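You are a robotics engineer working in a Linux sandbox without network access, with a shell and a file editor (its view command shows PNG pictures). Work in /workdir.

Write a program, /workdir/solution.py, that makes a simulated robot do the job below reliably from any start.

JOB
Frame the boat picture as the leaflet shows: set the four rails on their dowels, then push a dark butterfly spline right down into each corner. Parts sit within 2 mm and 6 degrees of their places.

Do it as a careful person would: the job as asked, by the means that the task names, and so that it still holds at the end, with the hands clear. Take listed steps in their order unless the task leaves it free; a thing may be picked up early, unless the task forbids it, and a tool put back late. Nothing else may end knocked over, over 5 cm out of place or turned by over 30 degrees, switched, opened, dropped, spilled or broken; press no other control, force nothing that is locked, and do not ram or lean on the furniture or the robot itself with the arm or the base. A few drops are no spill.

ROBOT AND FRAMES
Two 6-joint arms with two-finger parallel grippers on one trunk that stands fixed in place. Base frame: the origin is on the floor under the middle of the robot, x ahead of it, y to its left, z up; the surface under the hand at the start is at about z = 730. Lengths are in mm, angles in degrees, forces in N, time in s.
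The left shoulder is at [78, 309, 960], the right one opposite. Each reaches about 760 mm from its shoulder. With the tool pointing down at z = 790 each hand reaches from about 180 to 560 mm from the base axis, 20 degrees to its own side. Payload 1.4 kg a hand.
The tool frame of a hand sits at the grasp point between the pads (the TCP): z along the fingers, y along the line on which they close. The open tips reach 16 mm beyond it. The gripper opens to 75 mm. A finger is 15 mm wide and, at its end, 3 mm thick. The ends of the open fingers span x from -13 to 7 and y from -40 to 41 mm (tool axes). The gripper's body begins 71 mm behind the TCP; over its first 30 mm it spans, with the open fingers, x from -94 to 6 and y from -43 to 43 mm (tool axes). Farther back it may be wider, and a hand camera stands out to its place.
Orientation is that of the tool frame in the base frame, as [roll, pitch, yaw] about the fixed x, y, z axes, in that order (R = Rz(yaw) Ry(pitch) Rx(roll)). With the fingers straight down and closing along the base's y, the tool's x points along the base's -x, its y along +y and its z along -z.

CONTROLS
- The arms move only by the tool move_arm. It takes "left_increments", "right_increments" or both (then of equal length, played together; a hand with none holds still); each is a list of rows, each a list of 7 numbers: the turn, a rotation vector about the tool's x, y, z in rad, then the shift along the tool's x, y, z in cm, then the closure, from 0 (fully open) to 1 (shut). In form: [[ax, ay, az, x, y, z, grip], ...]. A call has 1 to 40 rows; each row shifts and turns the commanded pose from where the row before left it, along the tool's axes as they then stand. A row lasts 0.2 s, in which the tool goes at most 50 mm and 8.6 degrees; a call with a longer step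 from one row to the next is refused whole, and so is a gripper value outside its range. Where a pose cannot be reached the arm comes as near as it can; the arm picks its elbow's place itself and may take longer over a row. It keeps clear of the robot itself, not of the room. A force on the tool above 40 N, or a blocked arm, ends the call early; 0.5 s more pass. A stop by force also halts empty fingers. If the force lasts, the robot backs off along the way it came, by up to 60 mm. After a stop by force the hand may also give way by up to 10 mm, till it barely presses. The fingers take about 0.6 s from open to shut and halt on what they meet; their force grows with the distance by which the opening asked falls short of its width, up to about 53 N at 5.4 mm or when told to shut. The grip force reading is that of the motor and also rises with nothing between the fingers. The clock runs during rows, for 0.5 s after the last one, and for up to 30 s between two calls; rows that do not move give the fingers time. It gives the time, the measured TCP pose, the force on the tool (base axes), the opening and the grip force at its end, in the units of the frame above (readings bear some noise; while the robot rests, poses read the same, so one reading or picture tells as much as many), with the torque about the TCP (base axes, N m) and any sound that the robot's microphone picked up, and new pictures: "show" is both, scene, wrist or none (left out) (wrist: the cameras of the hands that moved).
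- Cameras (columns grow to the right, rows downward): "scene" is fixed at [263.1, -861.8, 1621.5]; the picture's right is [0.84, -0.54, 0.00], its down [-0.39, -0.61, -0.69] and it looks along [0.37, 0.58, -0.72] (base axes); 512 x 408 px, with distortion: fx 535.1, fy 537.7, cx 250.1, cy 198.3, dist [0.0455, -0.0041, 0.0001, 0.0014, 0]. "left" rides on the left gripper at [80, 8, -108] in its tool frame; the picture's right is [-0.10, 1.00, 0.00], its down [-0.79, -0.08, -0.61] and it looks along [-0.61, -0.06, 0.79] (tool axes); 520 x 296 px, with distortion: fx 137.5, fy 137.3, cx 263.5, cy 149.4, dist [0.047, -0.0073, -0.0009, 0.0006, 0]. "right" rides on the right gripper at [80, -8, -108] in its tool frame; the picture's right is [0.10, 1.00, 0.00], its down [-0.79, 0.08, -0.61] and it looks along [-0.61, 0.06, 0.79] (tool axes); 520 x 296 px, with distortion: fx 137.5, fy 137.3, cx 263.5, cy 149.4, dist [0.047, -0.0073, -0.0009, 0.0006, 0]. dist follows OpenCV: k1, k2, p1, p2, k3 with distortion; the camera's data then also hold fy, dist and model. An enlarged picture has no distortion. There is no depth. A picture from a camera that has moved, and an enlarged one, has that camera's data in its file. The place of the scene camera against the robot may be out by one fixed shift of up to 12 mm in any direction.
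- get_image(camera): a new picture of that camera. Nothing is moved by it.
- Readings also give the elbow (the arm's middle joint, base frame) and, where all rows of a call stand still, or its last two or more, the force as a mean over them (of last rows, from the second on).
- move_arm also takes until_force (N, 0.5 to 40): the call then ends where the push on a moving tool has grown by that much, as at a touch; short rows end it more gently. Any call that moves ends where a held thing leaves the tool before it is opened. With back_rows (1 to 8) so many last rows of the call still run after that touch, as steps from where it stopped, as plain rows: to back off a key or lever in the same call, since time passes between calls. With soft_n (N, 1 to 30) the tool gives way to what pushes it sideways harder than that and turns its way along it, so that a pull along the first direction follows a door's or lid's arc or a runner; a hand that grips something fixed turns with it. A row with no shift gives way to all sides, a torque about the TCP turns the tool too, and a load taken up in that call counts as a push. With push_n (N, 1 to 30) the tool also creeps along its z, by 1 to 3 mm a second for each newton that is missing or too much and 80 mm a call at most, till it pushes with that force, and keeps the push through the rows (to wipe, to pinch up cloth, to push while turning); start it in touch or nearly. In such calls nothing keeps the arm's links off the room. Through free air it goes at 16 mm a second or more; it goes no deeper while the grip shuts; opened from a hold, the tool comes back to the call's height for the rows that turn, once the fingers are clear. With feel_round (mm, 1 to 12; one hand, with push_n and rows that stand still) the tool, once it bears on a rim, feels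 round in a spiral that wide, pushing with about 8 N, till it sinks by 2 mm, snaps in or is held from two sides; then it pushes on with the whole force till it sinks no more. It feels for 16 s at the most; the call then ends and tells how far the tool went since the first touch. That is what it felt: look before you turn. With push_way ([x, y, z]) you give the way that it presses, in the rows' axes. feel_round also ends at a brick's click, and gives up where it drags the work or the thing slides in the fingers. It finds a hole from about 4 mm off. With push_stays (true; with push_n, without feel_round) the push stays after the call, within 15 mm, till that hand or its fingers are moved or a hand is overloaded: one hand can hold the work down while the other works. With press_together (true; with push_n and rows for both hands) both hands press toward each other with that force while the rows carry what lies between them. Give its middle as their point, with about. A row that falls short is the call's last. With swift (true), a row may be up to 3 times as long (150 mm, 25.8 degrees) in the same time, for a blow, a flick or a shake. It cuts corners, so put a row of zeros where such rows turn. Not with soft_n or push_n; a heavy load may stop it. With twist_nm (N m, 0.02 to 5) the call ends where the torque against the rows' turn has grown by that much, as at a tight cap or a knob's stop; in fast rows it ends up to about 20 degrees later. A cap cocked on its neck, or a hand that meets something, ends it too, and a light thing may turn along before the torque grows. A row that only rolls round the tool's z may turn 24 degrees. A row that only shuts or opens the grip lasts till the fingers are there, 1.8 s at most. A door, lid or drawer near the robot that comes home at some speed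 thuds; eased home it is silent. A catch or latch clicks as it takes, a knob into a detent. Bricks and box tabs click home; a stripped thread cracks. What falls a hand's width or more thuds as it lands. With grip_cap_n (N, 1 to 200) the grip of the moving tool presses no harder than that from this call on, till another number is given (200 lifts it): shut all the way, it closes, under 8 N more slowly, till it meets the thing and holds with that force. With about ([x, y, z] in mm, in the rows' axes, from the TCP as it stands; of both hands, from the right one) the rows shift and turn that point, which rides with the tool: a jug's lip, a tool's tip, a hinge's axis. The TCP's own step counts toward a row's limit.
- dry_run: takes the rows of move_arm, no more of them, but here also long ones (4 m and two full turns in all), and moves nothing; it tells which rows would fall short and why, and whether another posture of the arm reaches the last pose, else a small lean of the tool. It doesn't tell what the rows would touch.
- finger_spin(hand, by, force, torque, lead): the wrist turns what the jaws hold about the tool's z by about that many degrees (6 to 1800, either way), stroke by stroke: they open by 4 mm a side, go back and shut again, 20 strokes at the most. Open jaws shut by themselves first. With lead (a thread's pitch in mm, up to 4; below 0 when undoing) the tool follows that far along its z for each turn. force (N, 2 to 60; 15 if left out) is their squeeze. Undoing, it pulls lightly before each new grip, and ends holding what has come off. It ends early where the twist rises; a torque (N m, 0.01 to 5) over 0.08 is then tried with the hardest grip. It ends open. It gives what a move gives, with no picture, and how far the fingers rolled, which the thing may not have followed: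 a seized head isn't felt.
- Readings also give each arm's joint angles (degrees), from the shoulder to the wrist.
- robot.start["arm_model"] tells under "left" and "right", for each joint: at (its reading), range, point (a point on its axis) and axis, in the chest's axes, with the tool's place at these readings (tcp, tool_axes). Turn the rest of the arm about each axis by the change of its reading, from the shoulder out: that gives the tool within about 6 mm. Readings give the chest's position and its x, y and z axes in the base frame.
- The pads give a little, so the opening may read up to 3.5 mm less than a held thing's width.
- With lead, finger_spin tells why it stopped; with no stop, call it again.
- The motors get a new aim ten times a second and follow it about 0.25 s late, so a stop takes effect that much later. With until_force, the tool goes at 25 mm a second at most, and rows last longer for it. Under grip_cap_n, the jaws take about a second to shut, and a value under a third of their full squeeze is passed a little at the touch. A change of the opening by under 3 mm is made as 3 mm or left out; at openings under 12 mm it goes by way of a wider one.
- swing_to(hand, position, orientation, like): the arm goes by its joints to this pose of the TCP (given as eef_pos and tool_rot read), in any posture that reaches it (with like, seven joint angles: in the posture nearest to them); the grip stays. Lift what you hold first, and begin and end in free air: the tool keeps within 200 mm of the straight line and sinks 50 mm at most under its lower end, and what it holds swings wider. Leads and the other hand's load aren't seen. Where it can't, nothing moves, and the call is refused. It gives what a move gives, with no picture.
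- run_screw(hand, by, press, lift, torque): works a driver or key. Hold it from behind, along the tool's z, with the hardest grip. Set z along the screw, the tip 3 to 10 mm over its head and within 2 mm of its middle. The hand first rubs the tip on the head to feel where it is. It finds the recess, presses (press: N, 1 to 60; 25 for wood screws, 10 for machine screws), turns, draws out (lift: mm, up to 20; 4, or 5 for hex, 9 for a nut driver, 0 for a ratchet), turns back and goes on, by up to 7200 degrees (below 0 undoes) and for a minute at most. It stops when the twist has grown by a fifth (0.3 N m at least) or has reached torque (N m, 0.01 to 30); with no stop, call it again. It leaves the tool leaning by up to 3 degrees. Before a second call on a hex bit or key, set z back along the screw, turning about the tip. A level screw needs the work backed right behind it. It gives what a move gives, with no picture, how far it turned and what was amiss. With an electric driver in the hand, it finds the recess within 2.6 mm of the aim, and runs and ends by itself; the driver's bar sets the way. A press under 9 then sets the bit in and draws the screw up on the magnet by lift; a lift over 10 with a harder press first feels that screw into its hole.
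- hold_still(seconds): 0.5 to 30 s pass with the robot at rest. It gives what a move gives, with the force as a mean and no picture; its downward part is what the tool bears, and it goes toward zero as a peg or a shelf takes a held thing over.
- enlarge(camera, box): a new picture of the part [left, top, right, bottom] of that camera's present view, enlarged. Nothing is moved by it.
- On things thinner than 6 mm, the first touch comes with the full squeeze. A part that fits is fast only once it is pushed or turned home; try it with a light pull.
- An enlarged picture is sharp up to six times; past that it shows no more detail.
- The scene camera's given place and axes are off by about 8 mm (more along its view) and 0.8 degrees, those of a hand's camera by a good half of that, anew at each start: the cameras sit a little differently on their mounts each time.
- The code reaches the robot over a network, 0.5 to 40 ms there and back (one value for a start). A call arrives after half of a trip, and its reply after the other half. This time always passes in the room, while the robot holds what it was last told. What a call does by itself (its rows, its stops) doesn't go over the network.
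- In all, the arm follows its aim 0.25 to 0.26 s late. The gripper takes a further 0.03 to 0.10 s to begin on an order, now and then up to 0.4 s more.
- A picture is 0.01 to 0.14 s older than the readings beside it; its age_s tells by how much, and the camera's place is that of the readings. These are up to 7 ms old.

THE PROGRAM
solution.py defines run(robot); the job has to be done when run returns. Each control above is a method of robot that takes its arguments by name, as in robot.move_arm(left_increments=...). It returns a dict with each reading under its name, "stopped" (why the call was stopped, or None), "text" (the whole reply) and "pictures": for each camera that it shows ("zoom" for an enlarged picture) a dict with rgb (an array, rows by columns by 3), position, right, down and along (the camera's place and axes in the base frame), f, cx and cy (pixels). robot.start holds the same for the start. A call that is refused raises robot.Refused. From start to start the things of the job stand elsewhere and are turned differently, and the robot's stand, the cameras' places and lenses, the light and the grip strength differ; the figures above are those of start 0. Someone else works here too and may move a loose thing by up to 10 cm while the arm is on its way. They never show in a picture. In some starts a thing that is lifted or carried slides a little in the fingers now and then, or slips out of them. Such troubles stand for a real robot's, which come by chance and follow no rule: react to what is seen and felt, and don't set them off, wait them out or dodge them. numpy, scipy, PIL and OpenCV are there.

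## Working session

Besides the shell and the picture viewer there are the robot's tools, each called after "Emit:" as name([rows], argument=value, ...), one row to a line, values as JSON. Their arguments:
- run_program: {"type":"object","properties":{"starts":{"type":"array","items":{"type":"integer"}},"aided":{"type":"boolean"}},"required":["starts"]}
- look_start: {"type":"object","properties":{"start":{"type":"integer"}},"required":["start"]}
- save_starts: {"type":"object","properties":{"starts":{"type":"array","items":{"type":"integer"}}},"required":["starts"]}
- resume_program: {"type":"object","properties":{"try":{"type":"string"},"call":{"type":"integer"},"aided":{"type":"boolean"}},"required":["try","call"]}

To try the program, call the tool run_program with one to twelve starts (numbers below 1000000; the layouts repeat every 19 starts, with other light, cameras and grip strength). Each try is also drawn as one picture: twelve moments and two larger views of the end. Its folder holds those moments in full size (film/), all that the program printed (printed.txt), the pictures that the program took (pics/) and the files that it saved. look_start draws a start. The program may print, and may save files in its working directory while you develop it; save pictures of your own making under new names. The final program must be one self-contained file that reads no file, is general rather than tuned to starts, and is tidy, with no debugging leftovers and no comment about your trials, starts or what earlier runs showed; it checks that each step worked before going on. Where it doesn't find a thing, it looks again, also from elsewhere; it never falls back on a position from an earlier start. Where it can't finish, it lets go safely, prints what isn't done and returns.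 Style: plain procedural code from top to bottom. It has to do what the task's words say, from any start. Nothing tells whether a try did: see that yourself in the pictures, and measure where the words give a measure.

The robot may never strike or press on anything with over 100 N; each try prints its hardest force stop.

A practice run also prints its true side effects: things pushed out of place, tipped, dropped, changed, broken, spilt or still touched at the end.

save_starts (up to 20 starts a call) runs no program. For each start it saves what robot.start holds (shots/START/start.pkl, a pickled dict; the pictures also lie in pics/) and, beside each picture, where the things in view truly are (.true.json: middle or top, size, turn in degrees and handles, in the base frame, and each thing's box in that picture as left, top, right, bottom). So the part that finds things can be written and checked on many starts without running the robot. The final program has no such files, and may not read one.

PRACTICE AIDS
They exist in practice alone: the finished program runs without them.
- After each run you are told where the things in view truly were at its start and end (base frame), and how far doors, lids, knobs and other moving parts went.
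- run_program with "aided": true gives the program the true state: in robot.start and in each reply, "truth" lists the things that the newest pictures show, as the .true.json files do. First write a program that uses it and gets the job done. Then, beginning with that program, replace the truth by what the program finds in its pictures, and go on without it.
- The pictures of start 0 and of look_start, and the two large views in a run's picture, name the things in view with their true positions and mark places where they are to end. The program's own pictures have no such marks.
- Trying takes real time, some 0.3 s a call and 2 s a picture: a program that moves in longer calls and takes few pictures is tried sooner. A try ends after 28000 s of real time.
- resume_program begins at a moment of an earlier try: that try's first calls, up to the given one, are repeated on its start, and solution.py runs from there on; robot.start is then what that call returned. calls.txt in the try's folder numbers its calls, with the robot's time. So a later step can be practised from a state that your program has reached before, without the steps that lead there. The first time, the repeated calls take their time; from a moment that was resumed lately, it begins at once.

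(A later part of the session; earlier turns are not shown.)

```bash
cd /workdir; cat src/c_cam.py src/d_shapes.py
```

```text
# ---------------------------------------------------------------- pictures and edge fitting

ANY, DARK, YELLOW = 0, 1, 2      # kinds of edge: any contrast, dark inside, yellow inside

# Corners of a finger in the tool frame, with y counted outward from its pad.
FINGER_OUTLINE = np.array([(-49.1, 1.8, -35), (-10.4, -0.3, 11.8), (3.6, 0.1, 16), (4.5, 2.9, 16),
                           (5.1, 7.6, -12.6), (5.5, 23.9, -52)])
FINGER_HULL = np.vstack([FINGER_OUTLINE, [(5.5, 0, -64), (5.5, 27, -64), (-70, 0, -64), (-10.4, 3, 11.8)]])
PALM_HULL = np.array([(x, y, z) for x in (7, -94) for y in (-52, 52) for z in (-57, -75)], float)


def camera_pose(picture):
    return pose(np.array([picture["right"], picture["down"], picture["along"]]).T, picture["position"])


def finger(points, sign, width):
    return (points + (0, width / 2, 0)) * (1, sign, 1)


def pixels(view, points):
    """Pixels of points that are given in the camera's frame."""
    return points[:, :2] / np.maximum(points[:, 2:], 1) * view.f + view.centre


def project(view, points):
    return pixels(view, apply(inv(view.T), points))


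def cast(view, pixel, z):
    """Where the ray through a pixel meets the level z."""
    ray = view.T[:3, :3] @ np.r_[(pixel - view.centre) / view.f, 1]
    return view.T[:3, 3] + ray * (z - view.T[2, 3]) / min(ray[2], -1e-3)


def fill_hull(mask, points):
    corners = cv2.convexHull(np.round(np.clip(points, -5000, 5000) * 8).astype(np.int32))
    cv2.fillConvexPoly(mask, corners, 1, shift=3)


def snap(hand, points):
    """An enlarged picture from a hand's camera that holds the given points."""
    raw = W.robot.start["pictures"][hand]
    height, width = raw["rgb"].shape[:2]
    seen = apply(inv(tool_pose(hand) @ W.mount[hand]), points)
    flat = seen[:, :2] / np.maximum(seen[:, 2:], 10)
    flat *= 1 + 0.04 * np.minimum((flat ** 2).sum(1, keepdims=True), 2)
    spots = np.clip(flat * raw["f"] + (raw["cx"], raw["cy"]), 0, (width, height))
    size = np.array([width, height]) * np.clip((np.ptp(spots, axis=0) / (width, height)).max(), 1 / 6, 0.8)
    corner = np.clip((spots.min(0) + spots.max(0) - size) / 2, 0, (width, height) - size)
    box = [int(round(v)) for v in (*corner, *(corner + size))]
    picture = call("enlarge", camera=hand, box=box)["pictures"]["zoom"]
    view = SimpleNamespace(hand=hand, rgb=picture["rgb"], f=picture["f"], width=opening(hand),
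                           centre=np.array([picture["cx"], picture["cy"]]) - 0.5,
                           light=(picture["rgb"].astype(np.float32) / 255) ** 2.2,
                           read=read_pose(hand), joints=read_joints(hand), tool=tool_pose(hand))
    view.T = view.tool @ W.mount[hand]
    view.covered = np.zeros(view.rgb.shape[:2], np.uint8)
    for hull in (finger(FINGER_HULL, 1, view.width), finger(FINGER_HULL, -1, view.width), PALM_HULL):
        fill_hull(view.covered, pixels(view, apply(inv(W.mount[hand]), hull)))
    view.covered = cv2.dilate(view.covered, np.ones((7, 7), np.uint8))
    return view


def line(a, b, spacing, kind=ANY, trim=1.0):
    """Edge samples from a to b: rows of point, direction and kind."""
    a, b = np.array(a, float), np.array(b, float)
    length = np.linalg.norm(b - a)
    count = max(1, round((length - 2 * trim) / spacing))
    along = trim + (np.arange(count) + 0.5) / count * (length - 2 * trim)
    way = (b - a) / length
    return np.c_[a + along[:, None] * way, np.tile(way, (count, 1)), np.full(count, kind)]


def ring(polygon, z, spacing, kind=ANY, trim=1.0):
    return np.vstack([line((*a, z), (*b, z), spacing, kind, trim)
                      for a, b in zip(polygon, np.roll(polygon, -1, 0))])


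def arc(centre, radius, z, angles, kind):
    c, s, zero = np.cos(angles), np.sin(angles), 0 * angles
    return np.c_[centre[0] + radius * c, centre[1] + radius * s, zero + z, -s, c, zero, zero + kind]


def rectangle(a, b, centre=(0, 0)):
    return np.array([(-a, -b), (a, -b), (a, b), (-a, b)], float) + centre


def prism_corners(polygon, low, high):
    return np.array([(*corner, z) for z in (low, high) for corner in polygon])


def hidden(points, eye, polygon, low, high):
    """Which points an upright prism hides from the eye."""
    def cross(a, b):
        return a[..., 0] * b[..., 1] - a[..., 1] * b[..., 0]

    ray = eye - points
    rise = np.where(abs(ray[:, 2]) < 1e-6, 1e-6, ray[:, 2])
    ta, tb = (low + 0.05 - points[:, 2]) / rise, (high - 0.05 - points[:, 2]) / rise
    t0 = np.maximum(np.minimum(ta, tb), 0.6 / np.linalg.norm(ray, axis=1))
    t1 = np.minimum(np.maximum(ta, tb), 1)
    u = polygon[None] - (points[:, :2] + t0[:, None] * ray[:, :2])[:, None]
    v = np.roll(u, -1, 1)
    e = ((t1 - t0)[:, None] * ray[:, :2])[:, None]
    crosses = (cross(e, u) * cross(e, v) < 0) & (cross(u, v) * cross(u - e, v - e) < 0)
    spans = ((u[..., 1] > 0) != (v[..., 1] > 0)) & (cross(u, v) * (v[..., 1] - u[..., 1]) > 0)
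    return (t1 > t0) & (crosses.any(1) | (spans.sum(1) % 2 == 1))


def find_edges(view, in_camera, samples, reach):
    """Search across each sample for its edge. Gives the samples in sight and, for each,
    the edge's pixel, the edge's normal and a weight that is zero where none was found."""
    height, width = view.covered.shape
    seen = apply(in_camera, samples[:, :3])
    at = pixels(view, seen)
    whole = np.clip(at, 0, (width - 1, height - 1)).astype(int)
    keep = (seen[:, 2] > 20) & (at > 3).all(1) & (at < (width - 4, height - 4)).all(1)
    keep &= view.covered[whole[:, 1], whole[:, 0]] == 0
    samples, at = samples[keep], at[keep]
    if not len(samples):
        return samples, at, at, np.zeros(0)
    way = pixels(view, apply(in_camera, samples[:, :3] + 0.1 * samples[:, 3:6])) - at
    way /= np.linalg.norm(way, axis=1, keepdims=True) + 1e-9
    normal = np.c_[-way[:, 1], way[:, 0]]
    across = np.arange(-int(reach) - 3, int(reach) + 3.1, 0.5)
    profile = 0
    for k in (-1, 0, 1):
        grid = ((at + k * way)[:, None] + across[None, :, None] * normal[:, None]).astype(np.float32)
        profile += cv2.remap(view.light, grid, None, cv2.INTER_LINEAR, borderMode=cv2.BORDER_REPLICATE) / 3

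    def slope(values):
        d = 2 * gaussian_filter1d(values, 1.4, axis=1, order=1, mode="nearest")
        kind = samples[:, 6:7]
        return np.where(kind == DARK, d.mean(2),
                        np.where(kind == YELLOW, d[..., 2], np.sqrt((d * d).mean(2))))

    sharp, strength = slope(profile), slope(np.sqrt(profile ** (1 / 2.2) * 255 + 4))
    peak = np.zeros(sharp.shape, bool)
    peak[:, 1:-1] = (sharp[:, 1:-1] >= sharp[:, :-2]) & (sharp[:, 1:-1] > sharp[:, 2:])
    merit = np.sqrt(np.maximum(strength, 0)) * np.exp(-(across / reach) ** 2)
    merit *= peak & (abs(across) <= reach) & (strength > 0.08)
    i, j = np.arange(len(samples)), np.clip(merit.argmax(1), 1, len(across) - 2)
    a, b, c = sharp[i, j - 1], sharp[i, j], sharp[i, j + 1]
    shift = across[j] + 0.25 * (a - c) / np.minimum(a - 2 * b + c, -1e-6)
    weight = np.where(merit.max(1) > 0, np.minimum(strength[i, j] / 0.5, 1), 0)
    return samples, at + normal * shift[:, None], normal, weight


def fit(views, edges, T, reach, spread=(20, 20, 20, 10, 10, 10), blockers=(), expected=None):
    """Move the pose T until a shape's edges lie on those in the views.

    edges(view, eye, coarse) gives the shape's edges that show from an eye in its own frame;
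    reach is how far off T may be, in mm; spread says how far the pose may stray from the
    expected one along and about its own axes; blockers are prisms in front, with their poses.
    """
    expected = T if expected is None else expected
    prior = np.diag(1 / np.r_[spread[:3], np.radians(spread[3:])] ** 2)
    scales = [view.f / np.linalg.norm(view.T[:3, 3] - T[:3, 3]) for view in views]
    reaches = [reach]
    while reaches[-1] * max(scales) > 2:
        reaches.append(reaches[-1] * 0.7)
    for reach in [reach] + reaches + [0]:
        matches = []
        for view, scale in zip(views, scales):
            samples = edges(view, apply(inv(T), view.T[:3, 3]), reach > 2.5)
            for place, prism in blockers:
                samples = samples[~hidden(apply(inv(place) @ T, samples[:, :3]),
                                          apply(inv(place), view.T[:3, 3]), *prism)]
            search = max(2.0, reach * scale)
            matches.append((view, search, *find_edges(view, inv(view.T) @ T, samples, search)))
        for step in range(4):
            normal_matrix, pull = prior.copy(), -prior @ to_vector(inv(expected) @ T)
            hits = total = 0
            for view, search, samples, found, normal, weight in matches:
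                in_camera = inv(view.T) @ T
                seen = apply(in_camera, samples[:, :3])
                miss = ((found - pixels(view, seen)) * normal).sum(1)
                gradient = np.c_[normal, -(normal * seen[:, :2]).sum(1) / seen[:, 2]] * view.f / seen[:, 2:]
                gradient = gradient @ in_camera[:3, :3]
                J = np.c_[gradient, np.cross(samples[:, :3], gradient)]
                scatter = max(0.5, search * 0.5 * 0.7 ** step)
                trust = weight / (1 + (miss / scatter) ** 2) ** 2 / max(1, scatter) ** 2
                normal_matrix += J.T @ (J * trust[:, None])
                pull += J.T @ (miss * trust)
                hits += ((abs(miss) < 1) & (weight > 0)).sum()
                total += len(miss)
            T = T @ from_vector(np.linalg.solve(normal_matrix, pull))
    return SimpleNamespace(T=T, score=hits / max(total, 20), hits=hits, certainty=normal_matrix)


def top_down(view, image, z, corner, shape, cell):
    """An image of the view laid onto the level z: rows go along y, columns along x."""
    lens = np.array([[view.f, 0, view.centre[0]], [0, view.f, view.centre[1]], [0, 0, 1]])
    plane = np.array([[cell, 0, corner[0]], [0, cell, corner[1]], [0, 0, z], [0, 0, 1]])
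    in_camera = inv(view.T)[:3] @ plane
    laid = cv2.warpPerspective(image, lens @ in_camera, shape[::-1],
                               flags=cv2.INTER_LINEAR | cv2.WARP_INVERSE_MAP)
    rows, columns = np.ogrid[:shape[0], :shape[1]]
    laid[in_camera[2, 0] * columns + in_camera[2, 1] * rows + in_camera[2, 2] < 20] = 0
    return laid


# ---------------------------------------------------------------- shapes

# The picture's frame lies in the middle of its base's top, with x along the long sides.
BASE, BASE_THICKNESS, BASE_HEIGHT = (110, 91), 11, 13
MAT, MAT_TOP = (82, 63.2), 2.2
KEY_PITCH, KEY_TOP, KEY_BLOCK = 19.24, 12.85, (66.5, 47.5)
DOWEL_RADIUS, DOWEL_TOP = 2.95, 14.5
DOWELS = np.array([(sx * x, sy * y) for x, y in ((52, 77), (96, 33)) for sx in (1, -1) for sy in (1, -1)], float)
BOARD_HEIGHT = 9

MAT_EDGES = ring(rectangle(*MAT), MAT_TOP, 3, YELLOW)
BASE_EDGES = np.vstack([ring(rectangle(*BASE), z, 4) for z in (0, -BASE_THICKNESS)])
KEY_EDGES = np.vstack([ring(rectangle(6.52, 6.94, (i * KEY_PITCH, j * KEY_PITCH)), KEY_TOP, 4, trim=2)
                       for i in range(-3, 4) for j in range(-2, 3)])


def dowel_edges(centre, eye):
    facing = math.atan2(eye[1] - centre[1], eye[0] - centre[0])
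    a, b = (centre + DOWEL_RADIUS * np.array([math.cos(t), math.sin(t)])
            for t in (facing + math.pi / 2, facing - math.pi / 2))
    fan, top = np.linspace(-0.8, 0.8, 5), DOWEL_TOP - 1.9
    return np.vstack([line((*a, 0), (*a, top), 2, DARK), line((*b, top), (*b, 0), 2, DARK),
                      arc(centre, DOWEL_RADIUS, 0, facing + fan, DARK)])


def picture_edges(view, eye, coarse):
    samples = [MAT_EDGES]
    if not coarse:
        samples += [BASE_EDGES, KEY_EDGES] + [dowel_edges(centre, eye) for centre in DOWELS]
    samples = np.vstack(samples)
    samples = samples[~hidden(samples[:, :3], eye, rectangle(*BASE), -BASE_THICKNESS, 0)]
    return samples[~hidden(samples[:, :3], eye, rectangle(64, 45), 0, KEY_TOP - 0.5)]


def finger_edges(view, eye, coarse):
    samples = []
    for sign in (1, -1):
        corners = finger(FINGER_OUTLINE, sign, view.width)
        for a, b, count in zip(corners, corners[1:], (20, 6, 6, 14, 20)):
            length = np.linalg.norm(a - b)
            samples.append(line(*((a, b) if sign < 0 else (b, a)), 0.8 * length / count, DARK, 0.1 * length))
    return np.vstack(samples)


def rail_outline(length):
    """A rail from above: mitred ends with a dovetail notch each, the long outer side at +y."""
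    end = np.array([(-28.44, -14), (-20.08, -5.62), (-30.05, 0.12), (-20.18, 10), (-14.45, 0.02), (-0.5, 14)])
    end += (length / 2, 0)
    return np.vstack([end, end[::-1] * (-1, 1)])


def bow_tie(length, end, waist):
    return np.array([(length, -end), (length, end), (0, waist), (-length, end), (-length, -end), (0, -waist)], float)


HALF_SIZE = {"long": np.array([109.5, 14, 7]), "short": np.array([90.5, 14, 7]), "spline": np.array([11, 6.5, 12])}
HOLE_AT = {"long": 52, "short": 33}
SPLINE_BODY, SPLINE_FACE = bow_tie(11, 6.5, 3.5), bow_tie(9.8, 4.94, 2.27)
SPLINE_CORNERS = np.vstack([prism_corners(SPLINE_BODY, -10, 10), prism_corners(SPLINE_FACE, -12, 12)])
PRISMS = {"long": [(rail_outline(220), -7, 7)], "short": [(rail_outline(182), -7, 7)],
          "spline": [(SPLINE_BODY * 0.995, -10, 10), (SPLINE_FACE, -12, 12)]}

# Where the parts belong, in the picture's frame.
SLOTS = {"long": [pose(rz(a), rz(a) @ (0, 77, 7)) for a in (0, 180)],
         "short": [pose(rz(a), rz(a) @ (0, 96, 7)) for a in (90, 270)],
         "spline": [pose(rz(-45 * sx * sy), (93 * sx, 74 * sy, 12)) for sx in (1, -1) for sy in (1, -1)]}


def all_edges(kind):
    if kind == "spline":
        rings = [ring(polygon, sign * z, 0.9, trim=0.7)
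                 for polygon, z in ((SPLINE_BODY, 10), (SPLINE_FACE, 12)) for sign in (1, -1)]
        return np.vstack(rings + [line((*corner, -10), (*corner, 10), 0.9, trim=0.5) for corner in SPLINE_BODY])
    outline = PRISMS[kind][0][0]
    holes = [arc((sign * HOLE_AT[kind], 0), 3.4, z, np.arange(20) * math.pi / 10 * np.sign(z), DARK)
             for sign in (1, -1) for z in (7,)]
    return np.vstack([ring(outline, 7, 2), ring(outline, -7, 3), *holes]
                     + [line((*corner, -7), (*corner, 7), 3) for corner in outline])


def edges_of(kind):
    samples = all_edges(kind)

    def edges(view, eye, coarse):
        shown = samples
        for prism in PRISMS[kind]:
            shown = shown[~hidden(shown[:, :3], eye, *prism)]
        return shown
    return edges


EDGES = {kind: edges_of(kind) for kind in PRISMS}


def box_corners(kind, T, margin=0):
    x, y, z = HALF_SIZE[kind] + margin
    return apply(T, prism_corners(rectangle(x, y), -z, z))
```

```bash
cd /workdir; cat src/e_look.py src/f_find.py src/z_run.py
```

```text
# ---------------------------------------------------------------- looking and calibrating

TABLE = 730.0            # the arms are calibrated against the table's top, which is given this height
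STAND_FRONT = 185        # the hands stay ahead of the robot's own stand
FAR_LIMIT = 610          # and, when only looking, short of what stands at the back of the table
MAP_CORNER, MAP_CELL, MAP_SHAPE = np.array([120.0, -760]), 2.0, (760, 390)


def other(hand):
    return HANDS[hand == HANDS[0]]


def rest_pose(hand):
    return pose(pointing_down(180 + 25 * SIDE[hand]), (300, 470 * SIDE[hand], TABLE + 200))


def travel(hand, goal, speed=35):
    """Go to a pose by way of a height that clears everything on the table."""
    if apart(aimed_pose(other(hand)), rest_pose(other(hand)))[0] > 30:
        stow(other(hand))
    return glide(hand, goal, speed)


def glide(hand, goal, speed):
    start, floor = aimed_pose(hand), TABLE + 75
    goals = []
    if np.linalg.norm((goal - start)[:2, 3]) > 12 or apart(start, goal)[1] > 8:
        goals = [raised(T, floor - T[2, 3]) for T in (start, goal) if T[2, 3] < floor - 1]
    return move(hand, *goals, goal, speed=speed, rest=2)


def stow(hand):
    glide(hand, rest_pose(hand), 40)


def viewpoints(hand, point, distance):
    """Reachable tool poses that show a point above the fingertips, the steepest views first."""
    outward = bearing(point - arm_base(hand))
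    found = []
    for turn, pitch, roll in itertools.product(range(-90, 91, 30), range(-30, 41, 10), range(-30, 31, 10)):
        R = pointing_down(outward + 180 + turn, pitch, roll)
        ray = R @ unit((-0.33, 0, 1))
        T = pose(R, point - distance * ray - R @ W.mount[hand][:3, 3])
        if (T[2, 3] > TABLE + 65 and STAND_FRONT + 70 < T[0, 3] < FAR_LIMIT
                and T[1, 3] * SIDE[hand] > -170 and slack(hand, T) > 2):
            found.append((tilt(ray) + 0.08 * abs(turn) + 0.25 * abs(roll) + 0.1 * abs(pitch), T))
    return [T for _, T in sorted(found, key=lambda entry: entry[0])]


def square(point, radius):
    return np.array(point, float) + prism_corners(rectangle(radius, radius), 0, 0)


def tints(view):
    """How much redder than green, and greener than blue, each pixel is; shadows change neither."""
    rgb = cv2.GaussianBlur(view.rgb.astype(np.float32), (0, 0), 0.8) + 4
    return np.log(rgb[..., :2] / rgb[..., 1:]), rgb[..., 0]


def colours(view):
    """Masks of the colours that matter, judged against the table's wood."""
    tint, red = tints(view)
    warm, rich = np.moveaxis(tint - W.wood[view.hand], 2, 0)
    rust, free = warm - 0.6 * rich, view.covered == 0
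    return SimpleNamespace(yellow=free & (rich > 0.55) & (warm < 0.2) & (red > 70),
                           green=free & (warm < -0.13) & (rust < -0.06) & (rich > -0.32) & (red < 200),
                           brown=free & (rust > 0.075) & (warm > 0.02),
                           wood=free & (red > 70) & (rich > -0.11) & (rich < 0.5)
                           & (((warm > -0.08) & (rust < 0.075)) | (red > 240)))


def spot_picture(view):
    """The picture's rough pose, from the ring of yellow mat round the keys."""
    z = TABLE + BASE_HEIGHT
    yellow = top_down(view, colours(view).yellow.astype(np.float32), z + MAT_TOP, MAP_CORNER, MAP_SHAPE, MAP_CELL)
    around = np.dstack(np.meshgrid(*[np.arange(-65, 66) * MAP_CELL] * 2))
    best, found = 250, None
    for yaw in range(0, 180, 4):
        local = abs(around @ rz(yaw)[:2, :2])
        on_mat, on_base = (local < np.add(MAT, 1)).all(2), (local < np.add(BASE, -8)).all(2)
        stencil = on_mat * 2.0 - on_base - 1.5 * (local < np.add(KEY_BLOCK, -4)).all(2)
        _, match, _, at = cv2.minMaxLoc(cv2.filter2D(yellow, -1, stencil.astype(np.float32),
                                                     borderType=cv2.BORDER_CONSTANT))
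        if match > best:
            best, found = match, pose(rz(yaw), (*(MAP_CORNER + np.array(at) * MAP_CELL), z))
    return found


def calibrate_camera(hand):
    """Find how the camera sits on the hand from where it sees the fingers."""
    travel(hand, pose(pointing_down(180, -25), (300, 330 * SIDE[hand], TABLE + 110)))
    views = []
    for width in (20, 48, FULL_OPENING):
        set_opening(hand, width)
        for depth in (-45, 0):
            corners = [(x, y, z) for x, z in ((9, 22), (0, depth - 10)) for y in (-width / 2 - 12, width / 2 + 12)]
            views.append(snap(hand, apply(tool_pose(hand), corners)))
    tint, red = (np.concatenate(layers) for layers in zip(*map(tints, views)))
    W.wood[hand] = np.median(tint[(red > 110) & (red < 245) & (tint.sum(2) > 0.2)], 0)
    for view in views:
        view.T, view.covered = W.mount[hand], 0 * view.covered
    result = fit(views, finger_edges, pose(), 12, (6, 6, 6, 0.6, 0.6, 0.6))
    W.mount[hand] = inv(result.T) @ W.mount[hand]
    print(hand, "fingers", round(result.score, 2), to_vector(result.T).round(4))
    return result.score > 0.6


def solve_errors():
    """Fit both arms' errors to the sightings of the picture, which stood still at each of its places."""
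    places = sorted({sighting.place for sighting in W.sightings})
    last = [[s.T for s in W.sightings if s.place == place][-1] for place in places]
    x = np.r_[W.errors["left"], W.errors["right"], np.ravel([(*T[:2, 3], bearing(T[:, 0])) for T in last])]
    prior = np.r_[np.tile(1 / np.array([0.5, 0.7, 0.7, 2, 1.5, 3, 5, 5, 2, 0.5, 0.5]) ** 2, 2),
                  np.full(3 * len(places), 1e-9)]

    def miss(own, s):
        camera = corrected(s.view.hand, s.view.read, s.view.joints, own[:11]) @ W.mount[s.view.hand]
        picture = pose(rz(own[13]), (own[11], own[12], TABLE + BASE_HEIGHT))
        return to_vector(inv(s.T) @ s.view.T @ inv(camera) @ picture)

    for tolerance in (1e4, 300, 40, 40):
        normal_matrix, pull = np.diag(prior), -prior * x
        for s in W.sightings:
            own = np.r_[11 * HANDS.index(s.view.hand) + np.arange(11), 22 + 3 * places.index(s.place) + np.arange(3)]
            e = miss(x[own], s)
            J = np.array([miss(x[own] + 1e-3 * step, s) - e for step in np.eye(14)]).T / 1e-3
            play_in_joints = J[:, :6] * (0.2, 0.1, 0.1, 0.1, 0.15, 0.15)
            weight = np.linalg.inv(np.linalg.inv(s.certainty) + play_in_joints @ play_in_joints.T
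                                   + np.diag([0.4] * 3 + [0.0015] * 3) ** 2)
            s.misfit = e @ weight @ e
            weight /= 1 + s.misfit / tolerance
            normal_matrix[np.ix_(own, own)] += J.T @ weight @ J
            pull[own] -= J.T @ weight @ e
        x = x + np.linalg.solve(normal_matrix, pull)
    set_errors("left", x[:11])
    set_errors("right", x[11:22])
    W.picture = pose(rz(x[-1]), (x[-3], x[-2], TABLE + BASE_HEIGHT))


def picture_corners():
    return apply(W.picture, prism_corners(rectangle(*BASE), -BASE_THICKNESS, DOWEL_TOP))


def fit_picture(view, T, reach):
    return fit([view], picture_edges, T, reach, (30, 30, 30, 8, 8, 15))


def sight_picture(view, place):
    """Fit the picture in a view and keep the result for the calibration."""
    guess = spot_picture(view)
    if guess is None:
        return False
    if W.picture is not None and guess[:3, 0] @ W.picture[:3, 0] < 0:
        guess = guess @ pose(rz(180))
    result = fit_picture(view, guess, 12)
    if result.score < 0.75 or result.hits < 300:
        return False
    W.sightings.append(SimpleNamespace(view=view, T=result.T, certainty=result.certainty, place=place))
    solve_errors()
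    return True


def calibrate_arm(hand, count, place):
    """Look at the picture with the wrist in postures as different as it can take."""
    options = [T for distance in (230, 280, 350) for T in viewpoints(hand, W.picture[:3, 3], distance)[:70]]
    postures = np.array([joints_for(hand, T) for T in options]) * (1, 1, 1, 1, 1, 0.7)
    chosen = [0]
    while len(chosen) < count:
        chosen.append(np.linalg.norm(postures[:, None] - postures[chosen], axis=2).min(1).argmax())
    for index in sorted(chosen, key=lambda index: postures[index, 5]):
        travel(hand, options[index])
        sight_picture(snap(hand, square(W.picture[:3, 3], 150)), place)


# ---------------------------------------------------------------- finding the parts

COMPASS = np.array([(math.cos(a), math.sin(a)) for a in np.arange(32) * math.pi / 16])
UPRIGHT = np.array([rz(yaw) for yaw in range(0, 180, 2)])
ANY_WAY_UP = np.array([rz(yaw) @ ry(pitch) @ rx(roll) for pitch in range(-90, 1, 6) for roll in range(-90, 90, 6)
                       for yaw in np.arange(0, 360, 6 / max(math.cos(math.radians(pitch)), 0.05))])


def holes_in(view, z, point, radius):
    """Dark round spots with wood all round them, as points on the level z."""
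    corner, shape = np.array(point[:2]) - radius, (2 * radius, 2 * radius)
    grey = np.log(view.rgb.astype(np.float32).mean(2) + 10) * (view.covered == 0)
    grey = cv2.GaussianBlur(top_down(view, grey, z, corner, shape, 1), (0, 0), 1.2)
    wood = top_down(view, colours(view).wood.astype(np.float32), z, corner, shape, 1)
    ways = np.round(7.5 * COMPASS[::4]).astype(int)
    depth = np.min([np.roll(grey, way, (0, 1)) for way in ways], 0) - grey
    depth *= (np.mean([np.roll(wood, way, (0, 1)) for way in ways], 0) > 0.7) & (grey > 1)
    spots = []
    for row, column in np.argwhere((depth > 0.22) & (depth == cv2.dilate(depth, np.ones((11, 11))))):
        patch = grey[max(row - 5, 0):row + 6, max(column - 5, 0):column + 6]
        if patch.shape == (11, 11):
            weight = np.maximum(grey[row, column] + 0.6 * depth[row, column] - patch, 0)
            centre = np.array([weight.sum(0), weight.sum(1)]) @ np.arange(-5, 6) / weight.sum()
            spots.append(np.r_[corner + (column, row) + centre, z])
    return spots


def rails_in(view, z, point, radius, kinds=("long", "short")):
    """Fits of the rails whose two holes show in a view, taking their tops to be near the level z."""
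    found, eye = [], view.T[:3, 3]
    dowels = apply(W.picture, np.c_[DOWELS, np.full(8, 10)])
    for a, b in itertools.combinations(holes_in(view, z, point, radius), 2):
        if all(np.linalg.norm(dowels - hole, axis=1).min() < 9 for hole in (a, b)):
            continue
        for kind in kinds:
            ratio = 2 * HOLE_AT[kind] / np.linalg.norm(a - b)
            if not 0.88 < ratio < 1.12:
                continue
            middle = eye + ((a + b) / 2 - eye) * ratio
            best = max((fit([view], EDGES[kind], pose(rz(bearing(a - b) + turn), middle - (0, 0, 7)), 4.5)
                        for turn in (0, 180)), key=lambda result: result.score)
            if 0.45 < best.score < 0.85:
                best = max([best] + [fit([view], EDGES[kind], best.T @ pose(rx(roll)), 4.5) for roll in (-14, 0, 14)],
                           key=lambda result: result.score)
            if best.score > 0.7 and best.hits > 150:
                best.kind = kind
                found.append(best)
    return found


def brown_blobs(view, z):
    """Patches with the colour and size of a spline: their places on the level z and their outlines."""
    scale = view.f / np.linalg.norm(cast(view, np.array(view.covered.shape[::-1]) / 2, z) - view.T[:3, 3])
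    disc = cv2.getStructuringElement(cv2.MORPH_ELLIPSE, (2 * int(scale) + 1,) * 2)
    mask = cv2.morphologyEx(colours(view).brown.astype(np.uint8), cv2.MORPH_CLOSE, disc)
    blobs = []
    for outline in cv2.findContours(cv2.morphologyEx(mask, cv2.MORPH_OPEN, disc),
                                    cv2.RETR_EXTERNAL, cv2.CHAIN_APPROX_NONE)[0]:
        outline = outline[:, 0]
        point = cast(view, outline.mean(0), z)
        ray = apply(inv(view.T), point)
        area = (cv2.contourArea(outline) + len(outline) / 2) * (ray[2] / view.f) ** 2 * unit(ray)[2]
        if 140 < area < 1000 and tilt(point - view.T[:3, 3]) < 60:
            blobs.append(SimpleNamespace(point=point, outline=outline))
    return blobs


def outline_poses(view, blob, near, turns, count):
    """The poses, among the given turns, at which a spline's outline best matches a blob's."""
    eye = view.T[:3, 3]
    ray = cast(view, blob.outline.mean(0), eye[2] - 100) - eye
    centre = eye + unit(ray) * np.linalg.norm(near - eye)
    across = unit(np.cross(ray, view.T[:3, 0]))
    ways = COMPASS @ np.array([across, np.cross(unit(ray), across)])
    rays = np.c_[(blob.outline - view.centre) / view.f, np.ones(len(blob.outline))] @ view.T[:3, :3].T
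    distance = np.linalg.norm(centre - eye)
    extent = (rays / (rays @ unit(ray))[:, None] @ ways.T).max(0) * distance + 0.3 * distance / view.f
    corners = (SPLINE_CORNERS @ turns.transpose(0, 2, 1)).astype(np.float32)
    corners /= 1 + (corners @ unit(ray).astype(np.float32))[..., None] / distance
    model = (corners @ ways.T.astype(np.float32)).max(1)
    flat = np.eye(len(ways)) - ways @ ways.T * 2 / len(ways)
    zoom = ((model @ flat) @ extent + 1000) / (((model @ flat) ** 2).sum(1) + 1000)
    misfit = abs((extent - zoom[:, None] * model) @ flat).mean(1) + 4 * abs(zoom - 1)
    poses = []
    for index in np.argsort(misfit)[:300]:
        if all(abs((T[:3, :3] * turns[index]).sum(0)).min() < 0.97 for T in poses):
            aside = (extent - zoom[index] * model[index]) @ ways * 2 / len(ways)
            poses.append(pose(turns[index], eye + (centre + aside - eye) / zoom[index]))
            if len(poses) == count:
                break
    return poses


def fit_spline(view, near, turns, count=3, spread=(5, 5, 5, 4, 4, 4)):
    """The best fit of a spline near a point, or None."""
    blobs = [(np.linalg.norm(blob.point - near), index, blob) for index, blob in enumerate(brown_blobs(view, near[2]))]
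    if not blobs or min(blobs)[0] > 22:
        return None
    fits = [fit([view], EDGES["spline"], T, 0.9, spread) for T in outline_poses(view, min(blobs)[2], near, turns, count)]
    return max(fits, key=lambda result: result.score)


def start_up(robot):
    W.__dict__.clear()
    W.robot, W.now = robot, robot.start
    W.chest = np.array(robot.start["chest position"], float)
    W.picture, W.sightings = None, []
    W.errors, W.unseat, W.aim, W.closure, W.mount, W.wood = {}, {}, {}, {}, {}, {}
    for hand in HANDS:
        set_errors(hand, np.zeros(11))
        W.aim[hand], W.closure[hand] = read_pose(hand), 0.0
        W.mount[hand] = inv(read_pose(hand)) @ camera_pose(robot.start["pictures"][hand])


def run(robot):
    start_up(robot)
    for hand in HANDS:
        calibrate_camera(hand)
    for hand in HANDS[::-1]:
        for x, y in ((580, 40), (450, 0), (700, 0)):
            point = np.array([x, y * SIDE[hand], TABLE])
            travel(hand, viewpoints(hand, point, 380)[0])
            if sight_picture(snap(hand, square(point, 260)), 0):
                break
        calibrate_arm(hand, 7, 0)
    print("calib", [round(s.misfit) for s in W.sightings], W.errors, W.picture[:3, 3], bearing(W.picture[:, 0]))
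    for hand in HANDS:
        for x, y in ((330, 110), (480, 140), (640, 170), (640, 430), (480, 400), (330, 380)):
            point = np.array([x, y * SIDE[hand], TABLE])
            travel(hand, viewpoints(hand, point, 340)[0])
            VIEWS.append(snap(hand, square(point, 190)))
    truth = [t for t in robot.start["truth"]]
    close = []
    d = W.picture[:3, 3] - [t for t in truth if "picture" in t["name"]][0]["centre"]; d[2] = 0
    for t in sorted(truth, key=lambda t: t["centre"][1]):
        if "board" in t["name"] or not ("rail" in t["name"] or "spline" in t["name"]): continue
        p = np.array(t["centre"]) + d
        hand = "left" if p[1] > 40 else "right"
        rail = "rail" in t["name"]
        vp = viewpoints(hand, p, 230 if rail else 190)
        q = np.array([motor_angles(hand, T)[5] for T in vp])
        vs = []
        for T in (vp[0], vp[int(np.argmax(abs(q - q[0]) > 70))]):
            travel(hand, T)
            P = pose(rz(t["yaw"]), p)
            if rail:
                l = t["size"][0] / 2
                vs.append([snap(hand, apply(P, prism_corners(rectangle(l + 8, 22), -8, 8)))] + [snap(hand, square(apply(P, (e * (l - 28), 0, 0)), 36)) for e in (1, -1)])
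            else:
                vs.append([snap(hand, square(p, 20))])
        close.append((t, p, vs))
    pickle.dump((VIEWS, W.picture, W.errors, W.mount, truth, close), open("views.pkl", "wb"))
```

```bash
cd /workdir; cat replay.py dv.py sheet.py t8.py dump.py; python dump.py | head -150; cat runs/009_start26/calls.txt | head -20
```

```text
"""offline replay: python3 replay.py RUNDIR"""
import pickle,sys,glob,importlib,numpy as np
class End(BaseException): pass
class Fake:
    class Refused(Exception): pass
    def __init__(s,d,strict=True):
        s.log=pickle.load(open(d+'/log.pkl','rb'));s.start=s.log[0][2];s.i=0
    def __getattr__(s,n):
        def f(**k):
            s.i+=1
            if s.i>=len(s.log): raise End('log ended')
            if s.log[s.i][0]!=n: raise End(f'diverged at {s.i}: {n} vs {s.log[s.i][0]}')
            return s.log[s.i][2]
        return f
def rundir(no,start=None): return glob.glob(f'/workdir/runs/{int(no):03d}_start{start if start is not None else "*"}')[0]
if __name__=='__main__':
    import solution as S
    try: S._run(Fake(rundir(*sys.argv[1:3])))
    except End as e: print(e)
import cv2,numpy as np,pickle
from solution import *
from sheet import sheet
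def draw(view,items,sc=1.5,crop=None):
    im=cv2.resize(view.rgb[...,::-1],None,fx=sc,fy=sc,interpolation=cv2.INTER_CUBIC)
    for edges,T in items:
        S=edges(view,apply(inv(T),view.T[:3,3]),False)
        S,found,n,w=find_edges(view,inv(view.T)@T,S,2)
        u=project(view,apply(T,S[:,:3]));e=abs(((found-u)*n).sum(1))
        for p,k in zip(u,(e<1)&(w>0)): cv2.circle(im,tuple(int(x) for x in ((p+.5)*sc-.5)*8),8,(0,255,0) if k else (0,0,255),-1,cv2.LINE_AA,3)
    return im
def setwood(V):
    W.wood={}
    for h in HANDS:
        tint,red=(np.concatenate(l) for l in zip(*map(tints,[v for v in V if v.hand==h])))
        W.wood[h]=np.median(tint[(red>110)&(red<245)&(tint.sum(2)>.2)],0)
import sys,glob,cv2,numpy as np
def sheet(ims,cols,out,labels=None,scale=1):
    H=max(i.shape[0] for i in ims);W=max(i.shape[1] for i in ims)
    L=[]
    for k,i in enumerate(ims):
        o=np.zeros((H,W,3),np.uint8);o[:i.shape[0],:i.shape[1]]=i
        if labels: cv2.putText(o,str(labels[k]),(3,14),0,0.5,(0,255,255),1)
        L.append(o)
    while len(L)%cols: L.append(L[0]*0)
    S=np.vstack([np.hstack(L[i:i+cols]) for i in range(0,len(L),cols)])
    if scale!=1: S=cv2.resize(S,None,fx=scale,fy=scale,interpolation=cv2.INTER_AREA if scale<1 else cv2.INTER_CUBIC)
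    cv2.imwrite(out,S)
if __name__=='__main__':
    d=glob.glob(f'runs/{int(sys.argv[1]):03d}_*')[0]
    f=sorted(glob.glob(d+'/pics/*.png'))
    f=[x for x in f if '/000_' not in x]
    idx=eval(sys.argv[2]);cols=int(sys.argv[3]);sc=float(sys.argv[4]) if len(sys.argv)>4 else 1
    idx=[i for i in idx if i<len(f)]
    sheet([cv2.imread(f[i]) for i in idx],cols,'v/a.png',[f'{i} '+f[i].split('/')[-1][:-4] for i in idx],sc)
    print(len(f))
from dv import *
import time
for d in ('008_start1','008_start2','008_start10','009_start26','009_start29','009_start30'):
    D=pickle.load(open(f'runs/{d}/views.pkl','rb'));V=D[0];W.picture=D[1];setwood(V);print(d)
    for i,v in enumerate(V):
        t=time.time();c=cast(v,np.array([260,147]),750);H=holes_in(v,750,c,260);R=rails_in(v,750,c,260);B=brown_blobs(v,746)
        print('  ',i,len(H),round(time.time()-t,1),[(r.kind,round(r.score,2),*r.T[:3,3].round().astype(int).tolist(),round(bearing(r.T[:,0])),round(tilt(r.T[:3,2]))) for r in R],[b.point[:2].round().astype(int).tolist() for b in B])
import json,pickle,sys
import numpy as np
for s in range(19):
    t=json.load(open(f'shots/{s}/pics/000_scene.true.json'))
    d=pickle.load(open(f'shots/{s}/start.pkl','rb'))
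    print('start',s,d['left_eef_pos'],d['right_eef_pos'],d['chest position'],d['pictures']['scene']['position'],d['pictures']['scene']['along'],d['pictures']['scene']['f'],d['pictures']['left']['f'],d['pictures']['right']['f'])
    for th in t['things']:
        print('    ',th['name'],th['centre'],th['size'],th['yaw'],th['tilt'],{k:v for k,v in th.items() if k not in('name','centre','size','yaw','tilt','box','foot_top_z')})
start 0 [279.6, 428.7, 998.4] [292.8, -161.0, 1025.2] [0.2, 0.1, 959.8] [ 263.1 -861.8 1621.5] [ 0.3741  0.5845 -0.72  ] 535.1 137.5 137.5
     boat picture [614.0, -62.0, 744.0] [220.0, 182.0, 28.0] -165.0 0 {}
     long rail [628.0, 230.0, 746.0] [218.0, 28.0, 14.0] -90.0 0 {}
     short rail [553.0, 220.0, 746.0] [180.0, 28.0, 14.0] -87.0 0 {}
     butterfly spline [478.0, 250.0, 751.0] [22.0, 13.0, 24.0] -80.0 0 {}
     butterfly spline [366.0, 134.0, 742.0] [22.0, 13.0, 24.0] 4.0 0 {}
     long rail [614.0, -413.0, 746.0] [218.0, 28.0, 14.0] 98.0 0 {}
     short rail [541.0, -347.0, 746.0] [180.0, 28.0, 14.0] 82.0 0 {}
     butterfly spline [455.0, -240.0, 751.0] [22.0, 13.0, 24.0] 49.0 0 {}
     butterfly spline [458.0, -346.0, 751.0] [22.0, 13.0, 24.0] -131.0 0 {}
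     left rail board [548.0, 230.0, 734.0] [250.0, 240.0, 9.0] -90.0 0 {}
     right rail board [534.0, -356.0, 734.0] [250.0, 240.0, 9.0] -101.0 0 {}
start 1 [246.1, 471.2, 1011.1] [323.5, -87.8, 953.8] [-0.1, 0.2, 960.1] [-127.2  873.9 1077.9] [ 0.7116 -0.6743 -0.1973] 526.2 137.5 137.5
     boat picture [552.0, 42.0, 744.0] [220.0, 182.0, 28.0] 86.0 0 {}
     long rail [665.0, 442.0, 744.0] [218.0, 28.0, 14.0] -59.0 8 {}
     short rail [538.0, 368.0, 746.0] [180.0, 28.0, 14.0] -86.0 0 {}
     butterfly spline [463.0, 397.0, 751.0] [22.0, 13.0, 24.0] -79.0 0 {}
     butterfly spline [415.0, 333.0, 751.0] [22.0, 13.0, 24.0] 113.0 0 {}
     long rail [661.0, -296.0, 744.0] [218.0, 28.0, 14.0] 103.0 11 {}
     short rail [518.0, -257.0, 746.0] [180.0, 28.0, 14.0] -92.0 0 {}
     butterfly spline [440.0, -154.0, 751.0] [22.0, 13.0, 24.0] 65.0 0 {}
     butterfly spline [447.0, -318.0, 751.0] [22.0, 13.0, 24.0] -171.0 0 {}
     right rail board [530.0, -264.0, 734.0] [250.0, 240.0, 9.0] -89.0 0 {}
     left rail board [533.0, 378.0, 734.0] [250.0, 240.0, 9.0] -89.0 0 {}
start 2 [297.5, 559.0, 953.1] [352.9, -486.5, 953.0] [0.0, 0.1, 960.0] [  75.7   14.  2194.6] [ 0.3085 -0.0312 -0.9507] 552.8 137.5 137.5
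     boat picture [714.0, 91.0, 744.0] [220.0, 182.0, 28.0] -84.0 0 {}
     long rail [694.0, 408.0, 745.0] [218.0, 28.0, 14.0] 75.0 17 {}
     short rail [569.0, 378.0, 746.0] [180.0, 28.0, 14.0] -95.0 0 {}
     butterfly spline [499.0, 419.0, 751.0] [22.0, 13.0, 24.0] -88.0 0 {}
     butterfly spline [482.0, 302.0, 751.0] [22.0, 13.0, 24.0] -62.0 0 {}
     long rail [646.0, -264.0, 746.0] [218.0, 28.0, 14.0] -64.0 0 {}
     short rail [548.0, -194.0, 746.0] [180.0, 28.0, 14.0] -88.0 0 {}
     butterfly spline [463.0, -168.0, 751.0] [22.0, 13.0, 24.0] -51.0 0 {}
     butterfly spline [465.0, -217.0, 751.0] [22.0, 13.0, 24.0] -75.0 0 {}
     left rail board [566.0, 389.0, 734.0] [250.0, 240.0, 9.0] -98.0 0 {}
     right rail board [560.0, -217.0, 734.0] [250.0, 240.0, 9.0] -93.0 0 {}
start 3 [263.1, 589.1, 952.6] [293.3, -405.3, 952.0] [0.0, -0.1, 959.8] [ -10.4 -776.7 1082.3] [ 0.6068  0.7678 -0.2057] 551.9 137.5 137.5
     boat picture [535.0, 149.0, 744.0] [220.0, 182.0, 28.0] -101.0 0 {}
     long rail [659.0, 471.0, 744.0] [218.0, 28.0, 14.0] -131.0 7 {}
     short rail [512.0, 447.0, 746.0] [180.0, 28.0, 14.0] 77.0 0 {}
     butterfly spline [454.0, 484.0, 751.0] [22.0, 13.0, 24.0] -85.0 0 {}
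     butterfly spline [414.0, 396.0, 751.0] [22.0, 13.0, 24.0] -91.0 0 {}
     long rail [618.0, -203.0, 746.0] [218.0, 28.0, 14.0] 75.0 0 {}
     short rail [548.0, -174.0, 746.0] [180.0, 28.0, 14.0] 78.0 0 {}
     butterfly spline [409.0, -4.0, 742.0] [22.0, 13.0, 24.0] -44.0 0 {}
     butterfly spline [468.0, -183.0, 751.0] [22.0, 13.0, 24.0] -20.0 0 {}
     left rail board [522.0, 457.0, 734.0] [250.0, 240.0, 9.0] -95.0 0 {}
     right rail board [541.0, -182.0, 734.0] [250.0, 240.0, 9.0] -105.0 0 {}
start 4 [363.7, 207.9, 953.7] [323.1, -84.5, 954.0] [0.1, -0.1, 960.0] [ 100.8 -840.5 1142.4] [ 0.4849  0.8272 -0.2841] 491.5 137.5 137.5
     boat picture [611.0, 89.0, 744.0] [220.0, 182.0, 28.0] 10.0 0 {}
     long rail [628.0, 380.0, 746.0] [218.0, 28.0, 14.0] -90.0 0 {}
     short rail [519.0, 384.0, 746.0] [180.0, 28.0, 14.0] -93.0 0 {}
     butterfly spline [478.0, 400.0, 751.0] [22.0, 13.0, 24.0] -80.0 0 {}
     butterfly spline [382.0, 316.0, 742.0] [22.0, 13.0, 24.0] -53.0 0 {}
     long rail [625.0, -233.0, 746.0] [218.0, 28.0, 14.0] 95.0 0 {}
     short rail [550.0, -229.0, 746.0] [180.0, 28.0, 14.0] 98.0 0 {}
     butterfly spline [355.0, -117.0, 742.0] [22.0, 13.0, 24.0] -74.0 0 {}
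     butterfly spline [478.0, -265.0, 751.0] [22.0, 13.0, 24.0] 0.0 0 {}
     left rail board [548.0, 380.0, 734.0] [250.0, 240.0, 9.0] -90.0 0 {}
     right rail board [546.0, -240.0, 734.0] [250.0, 240.0, 9.0] -85.0 0 {}
start 5 [355.1, 176.6, 952.7] [260.0, -87.4, 1011.1] [0.2, -0.1, 960.1] [ 322.2 -727.8 1686.7] [ 0.2801  0.5172 -0.8087] 552.8 137.5 137.5
     boat picture [516.0, 19.0, 744.0] [220.0, 182.0, 28.0] -90.0 0 {}
     long rail [646.0, 333.0, 746.0] [218.0, 28.0, 14.0] 59.0 0 {}
     short rail [488.0, 391.0, 746.0] [180.0, 28.0, 14.0] -173.0 0 {}
     butterfly spline [437.0, 295.0, 751.0] [22.0, 13.0, 24.0] -23.0 0 {}
     butterfly spline [416.0, 203.0, 751.0] [22.0, 13.0, 24.0] 46.0 0 {}
     long rail [604.0, -277.0, 746.0] [218.0, 28.0, 14.0] 90.0 0 {}
     short rail [529.0, -267.0, 746.0] [180.0, 28.0, 14.0] 93.0 0 {}
     butterfly spline [424.0, -181.0, 751.0] [22.0, 13.0, 24.0] 69.0 0 {}
     butterfly spline [454.0, -297.0, 751.0] [22.0, 13.0, 24.0] -5.0 0 {}
     left rail board [523.0, 297.0, 734.0] [250.0, 240.0, 9.0] -96.0 0 {}
     right rail board [524.0, -277.0, 734.0] [250.0, 240.0, 9.0] -90.0 0 {}
start 6 [350.4, 181.7, 953.7] [317.6, -105.3, 954.0] [0.1, 0.1, 959.8] [ 110.1 -787.3 1480.8] [ 0.4915  0.6381 -0.5927] 537.6 137.5 137.5
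     boat picture [579.0, 69.0, 744.0] [220.0, 182.0, 28.0] 80.0 0 {}
     long rail [597.0, 433.0, 746.0] [218.0, 28.0, 14.0] -1.0 0 {}
     short rail [493.0, 290.0, 746.0] [180.0, 28.0, 14.0] -33.0 0 {}
     butterfly spline [463.0, 388.0, 751.0] [22.0, 13.0, 24.0] -79.0 0 {}
     butterfly spline [388.0, 238.0, 742.0] [22.0, 13.0, 24.0] -92.0 0 {}
     long rail [629.0, -258.0, 746.0] [218.0, 28.0, 14.0] 78.0 0 {}
     short rail [544.0, -257.0, 746.0] [180.0, 28.0, 14.0] 77.0 0 {}
     butterfly spline [457.0, -143.0, 751.0] [22.0, 13.0, 24.0] -170.0 0 {}
     butterfly spline [464.0, -266.0, 751.0] [22.0, 13.0, 24.0] -21.0 0 {}
     left rail board [534.0, 370.0, 734.0] [250.0, 240.0, 9.0] -89.0 0 {}
     right rail board [537.0, -265.0, 734.0] [250.0, 240.0, 9.0] -106.0 0 {}
start 7 [284.3, 570.7, 948.4] [362.1, -471.7, 951.1] [0.2, 0.1, 959.8] [  80.9  102.7 2199.9] [ 0.2864 -0.069  -0.9556] 543.0 137.5 137.5
     boat picture [501.0, 116.0, 744.0] [220.0, 182.0, 28.0] -165.0 0 {}
     long rail [604.0, 444.0, 746.0] [218.0, 28.0, 14.0] 82.0 0 {}
     short rail [534.0, 393.0, 746.0] [180.0, 28.0, 14.0] -77.0 0 {}
     butterfly spline [455.0, 410.0, 751.0] [22.0, 13.0, 24.0] -70.0 0 {}
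     butterfly spline [455.0, 315.0, 751.0] [22.0, 13.0, 24.0] -141.0 0 {}
     long rail [628.0, -190.0, 746.0] [218.0, 28.0, 14.0] 90.0 0 {}
     short rail [558.0, -202.0, 746.0] [180.0, 28.0, 14.0] -82.0 0 {}
     butterfly spline [409.0, -91.0, 736.0] [22.0, 13.0, 24.0] -93.0 90 {}
     butterfly spline [479.0, -185.0, 751.0] [22.0, 13.0, 24.0] 179.0 0 {}
     left rail board [528.0, 402.0, 734.0] [250.0, 240.0, 9.0] -80.0 0 {}
     right rail board [548.0, -190.0, 734.0] [250.0, 240.0, 9.0] -90.0 0 {}
start 8 [322.0, 96.0, 953.5] [351.1, -182.0, 953.7] [0.1, -0.0, 959.9] [ -81.8  544.5 1978.8] [ 0.4394 -0.4021 -0.8033] 552.8 137.5 137.5
     boat picture [622.0, 4.0, 744.0] [220.0, 182.0, 28.0] -38.0 0 {}
     long rail [615.0, 299.0, 746.0] [218.0, 28.0, 14.0] -103.0 0 {}
     short rail [532.0, 329.0, 746.0] [180.0, 28.0, 14.0] 89.0 0 {}
     butterfly spline [473.0, 353.0, 751.0] [22.0, 13.0, 24.0] -93.0 0 {}
     butterfly spline [423.0, 255.0, 751.0] [22.0, 13.0, 24.0] 4.0 0 {}
     long rail [602.0, -362.0, 746.0] [218.0, 28.0, 14.0] 60.0 0 {}
     short rail [512.0, -288.0, 746.0] [180.0, 28.0, 14.0] 90.0 0 {}
     butterfly spline [425.0, -251.0, 751.0] [22.0, 13.0, 24.0] -146.0 0 {}
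     butterfly spline [431.0, -351.0, 751.0] [22.0, 13.0, 24.0] -111.0 0 {}
     right rail board [507.0, -298.0, 734.0] [250.0, 240.0, 9.0] -93.0 0 {}
     left rail board [537.0, 317.0, 734.0] [250.0, 240.0, 9.0] -103.0 0 {}
start 9 [323.4, 527.7, 952.9] [311.9, -123.1, 953.6] [0.1, -0.2, 960.0] [ 394.1 -915.1 1232.2] [ 0.162   0.8896 -0.427 ] 526.0 137.5 137.5
     boat picture [610.0, 62.0, 744.0] [220.0, 182.0, 28.0] -5.0 0 {}
     long rail [620.0, 342.0, 746.0] [218.0, 28.0, 14.0] -84.0 0 {}
     short rail [547.0, 325.0, 746.0] [180.0, 28.0, 14.0] -81.0 0 {}
     butterfly spline [473.0, 328.0, 751.0] [22.0, 13.0, 24.0] -26.0 0 {}
     butterfly spline [412.0, 205.0, 736.0] [22.0, 13.0, 24.0] -92.0 90 {}
     long rail [611.0, -311.0, 746.0] [218.0, 28.0, 14.0] -79.0 0 {}
     short rail [506.0, -314.0, 746.0] [180.0, 28.0, 14.0] 98.0 0 {}
     butterfly spline [429.0, -147.0, 751.0] [22.0, 13.0, 24.0] -142.0 0 {}
     butterfly spline [445.0, -300.0, 751.0] [22.0, 13.0, 24.0] -21.0 0 {}
     right rail board [521.0, -263.0, 734.0] [250.0, 240.0, 9.0] -92.0 0 {}
     left rail board [541.0, 334.0, 734.0] [250.0, 240.0, 9.0] -84.0 0 {}
start 10 [317.8, 537.6, 953.7] [265.7, -450.1, 995.0] [-0.0, 0.1, 959.9] [ 285.7 -613.7 1686.7] [ 0.2659  0.5352 -0.8018] 460.4 137.5 137.5
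     boat picture [533.0, 29.0, 744.0] [220.0, 182.0, 28.0] 154.0 0 {}
     long rail [669.0, 407.0, 746.0] [218.0, 28.0, 14.0] 51.0 6 {}
     short rail [554.0, 322.0, 746.0] [180.0, 28.0, 14.0] -86.0 0 {}
     butterfly spline [460.0, 413.0, 751.0] [22.0, 13.0, 24.0] 161.0 0 {}
     butterfly spline [472.0, 286.0, 751.0] [22.0, 13.0, 24.0] -36.0 0 {}
     long rail [655.0, -287.0, 746.0] [218.0, 28.0, 14.0] -70.0 0 {}
     short rail [547.0, -247.0, 746.0] [180.0, 28.0, 14.0] 93.0 0 {}
     butterfly spline [412.0, -140.0, 741.0] [22.0, 13.0, 24.0] 84.0 59 {}
     butterfly spline [472.0, -277.0, 751.0] [22.0, 13.0, 24.0] -5.0 0 {}
     left rail board [548.0, 332.0, 734.0] [250.0, 240.0, 9.0] -89.0 0 {}
     right rail board [542.0, -257.0, 734.0] [250.0, 240.0, 9.0] -90.0 0 {}
start 11 [244.0, 481.6, 1018.6] [309.2, -125.3, 1008.7] [0.0, 0.0, 960.1] [  21.3 -806.7 1231.3] [ 0.606   0.7033 -0.3717] 535.7 137.5 137.5
     boat picture [630.0, 65.0, 744.0] [220.0, 182.0, 28.0] 17.0 0 {}
     long rail [668.0, 417.0, 745.0] [218.0, 28.0, 14.0] -64.0 7 {}
     short rail [535.0, 384.0, 746.0] [180.0, 28.0, 14.0] -96.0 0 {}
     butterfly spline [464.0, 464.0, 751.0] [22.0, 13.0, 24.0] 63.0 0 {}
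     butterfly spline [445.0, 296.0, 751.0] [22.0, 13.0, 24.0] 15.0 0 {}
     long rail [615.0, -239.0, 746.0] [218.0, 28.0, 14.0] 77.0 0 {}
     short rail [531.0, -260.0, 746.0] [180.0, 28.0, 14.0] 71.0 0 {}
     butterfly spline [416.0, -68.0, 741.0] [22.0, 13.0, 24.0] -111.0 90 {}
     butterfly spline [464.0, -226.0, 751.0] [22.0, 13.0, 24.0] -18.0 0 {}
     right rail board [537.0, -222.0, 734.0] [250.0, 240.0, 9.0] -103.0 0 {}
     left rail board [531.0, 394.0, 734.0] [250.0, 240.0, 9.0] -99.0 0 {}
start 12 [321.4, 529.8, 954.9] [314.6, -116.0, 986.8] [0.1, -0.0, 959.9] [ -30.8  836.5 1246.6] [ 0.5925 -0.7091 -0.3822] 552.8 137.5 137.5
     boat picture [612.0, -2.0, 744.0] [220.0, 182.0, 28.0] -161.0 0 {}
     long rail [656.0, 335.0, 746.0] [218.0, 28.0, 14.0] -90.0 0 {}
     short rail [581.0, 325.0, 746.0] [180.0, 28.0, 14.0] -87.0 0 {}
     butterfly spline [511.0, 411.0, 751.0] [22.0, 13.0, 24.0] -176.0 0 {}
     butterfly spline [467.0, 297.0, 751.0] [22.0, 13.0, 24.0] 81.0 0 {}
1 1.8 s move_arm
2 4.1 s move_arm
3 5.6 s move_arm
4 5.6 s enlarge
5 5.7 s enlarge
6 7.0 s move_arm
7 7.0 s enlarge
8 7.1 s enlarge
9 8.4 s move_arm
10 8.4 s enlarge
11 8.5 s enlarge
12 10.6 s move_arm
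13 12.6 s move_arm
14 14.1 s move_arm
15 14.1 s enlarge
16 14.2 s enlarge
17 15.5 s move_arm
18 15.5 s enlarge
19 15.6 s enlarge
20 16.9 s move_armException ignored on flushing sys.stdout:
BrokenPipeError: [Errno 32] Broken pipe
```

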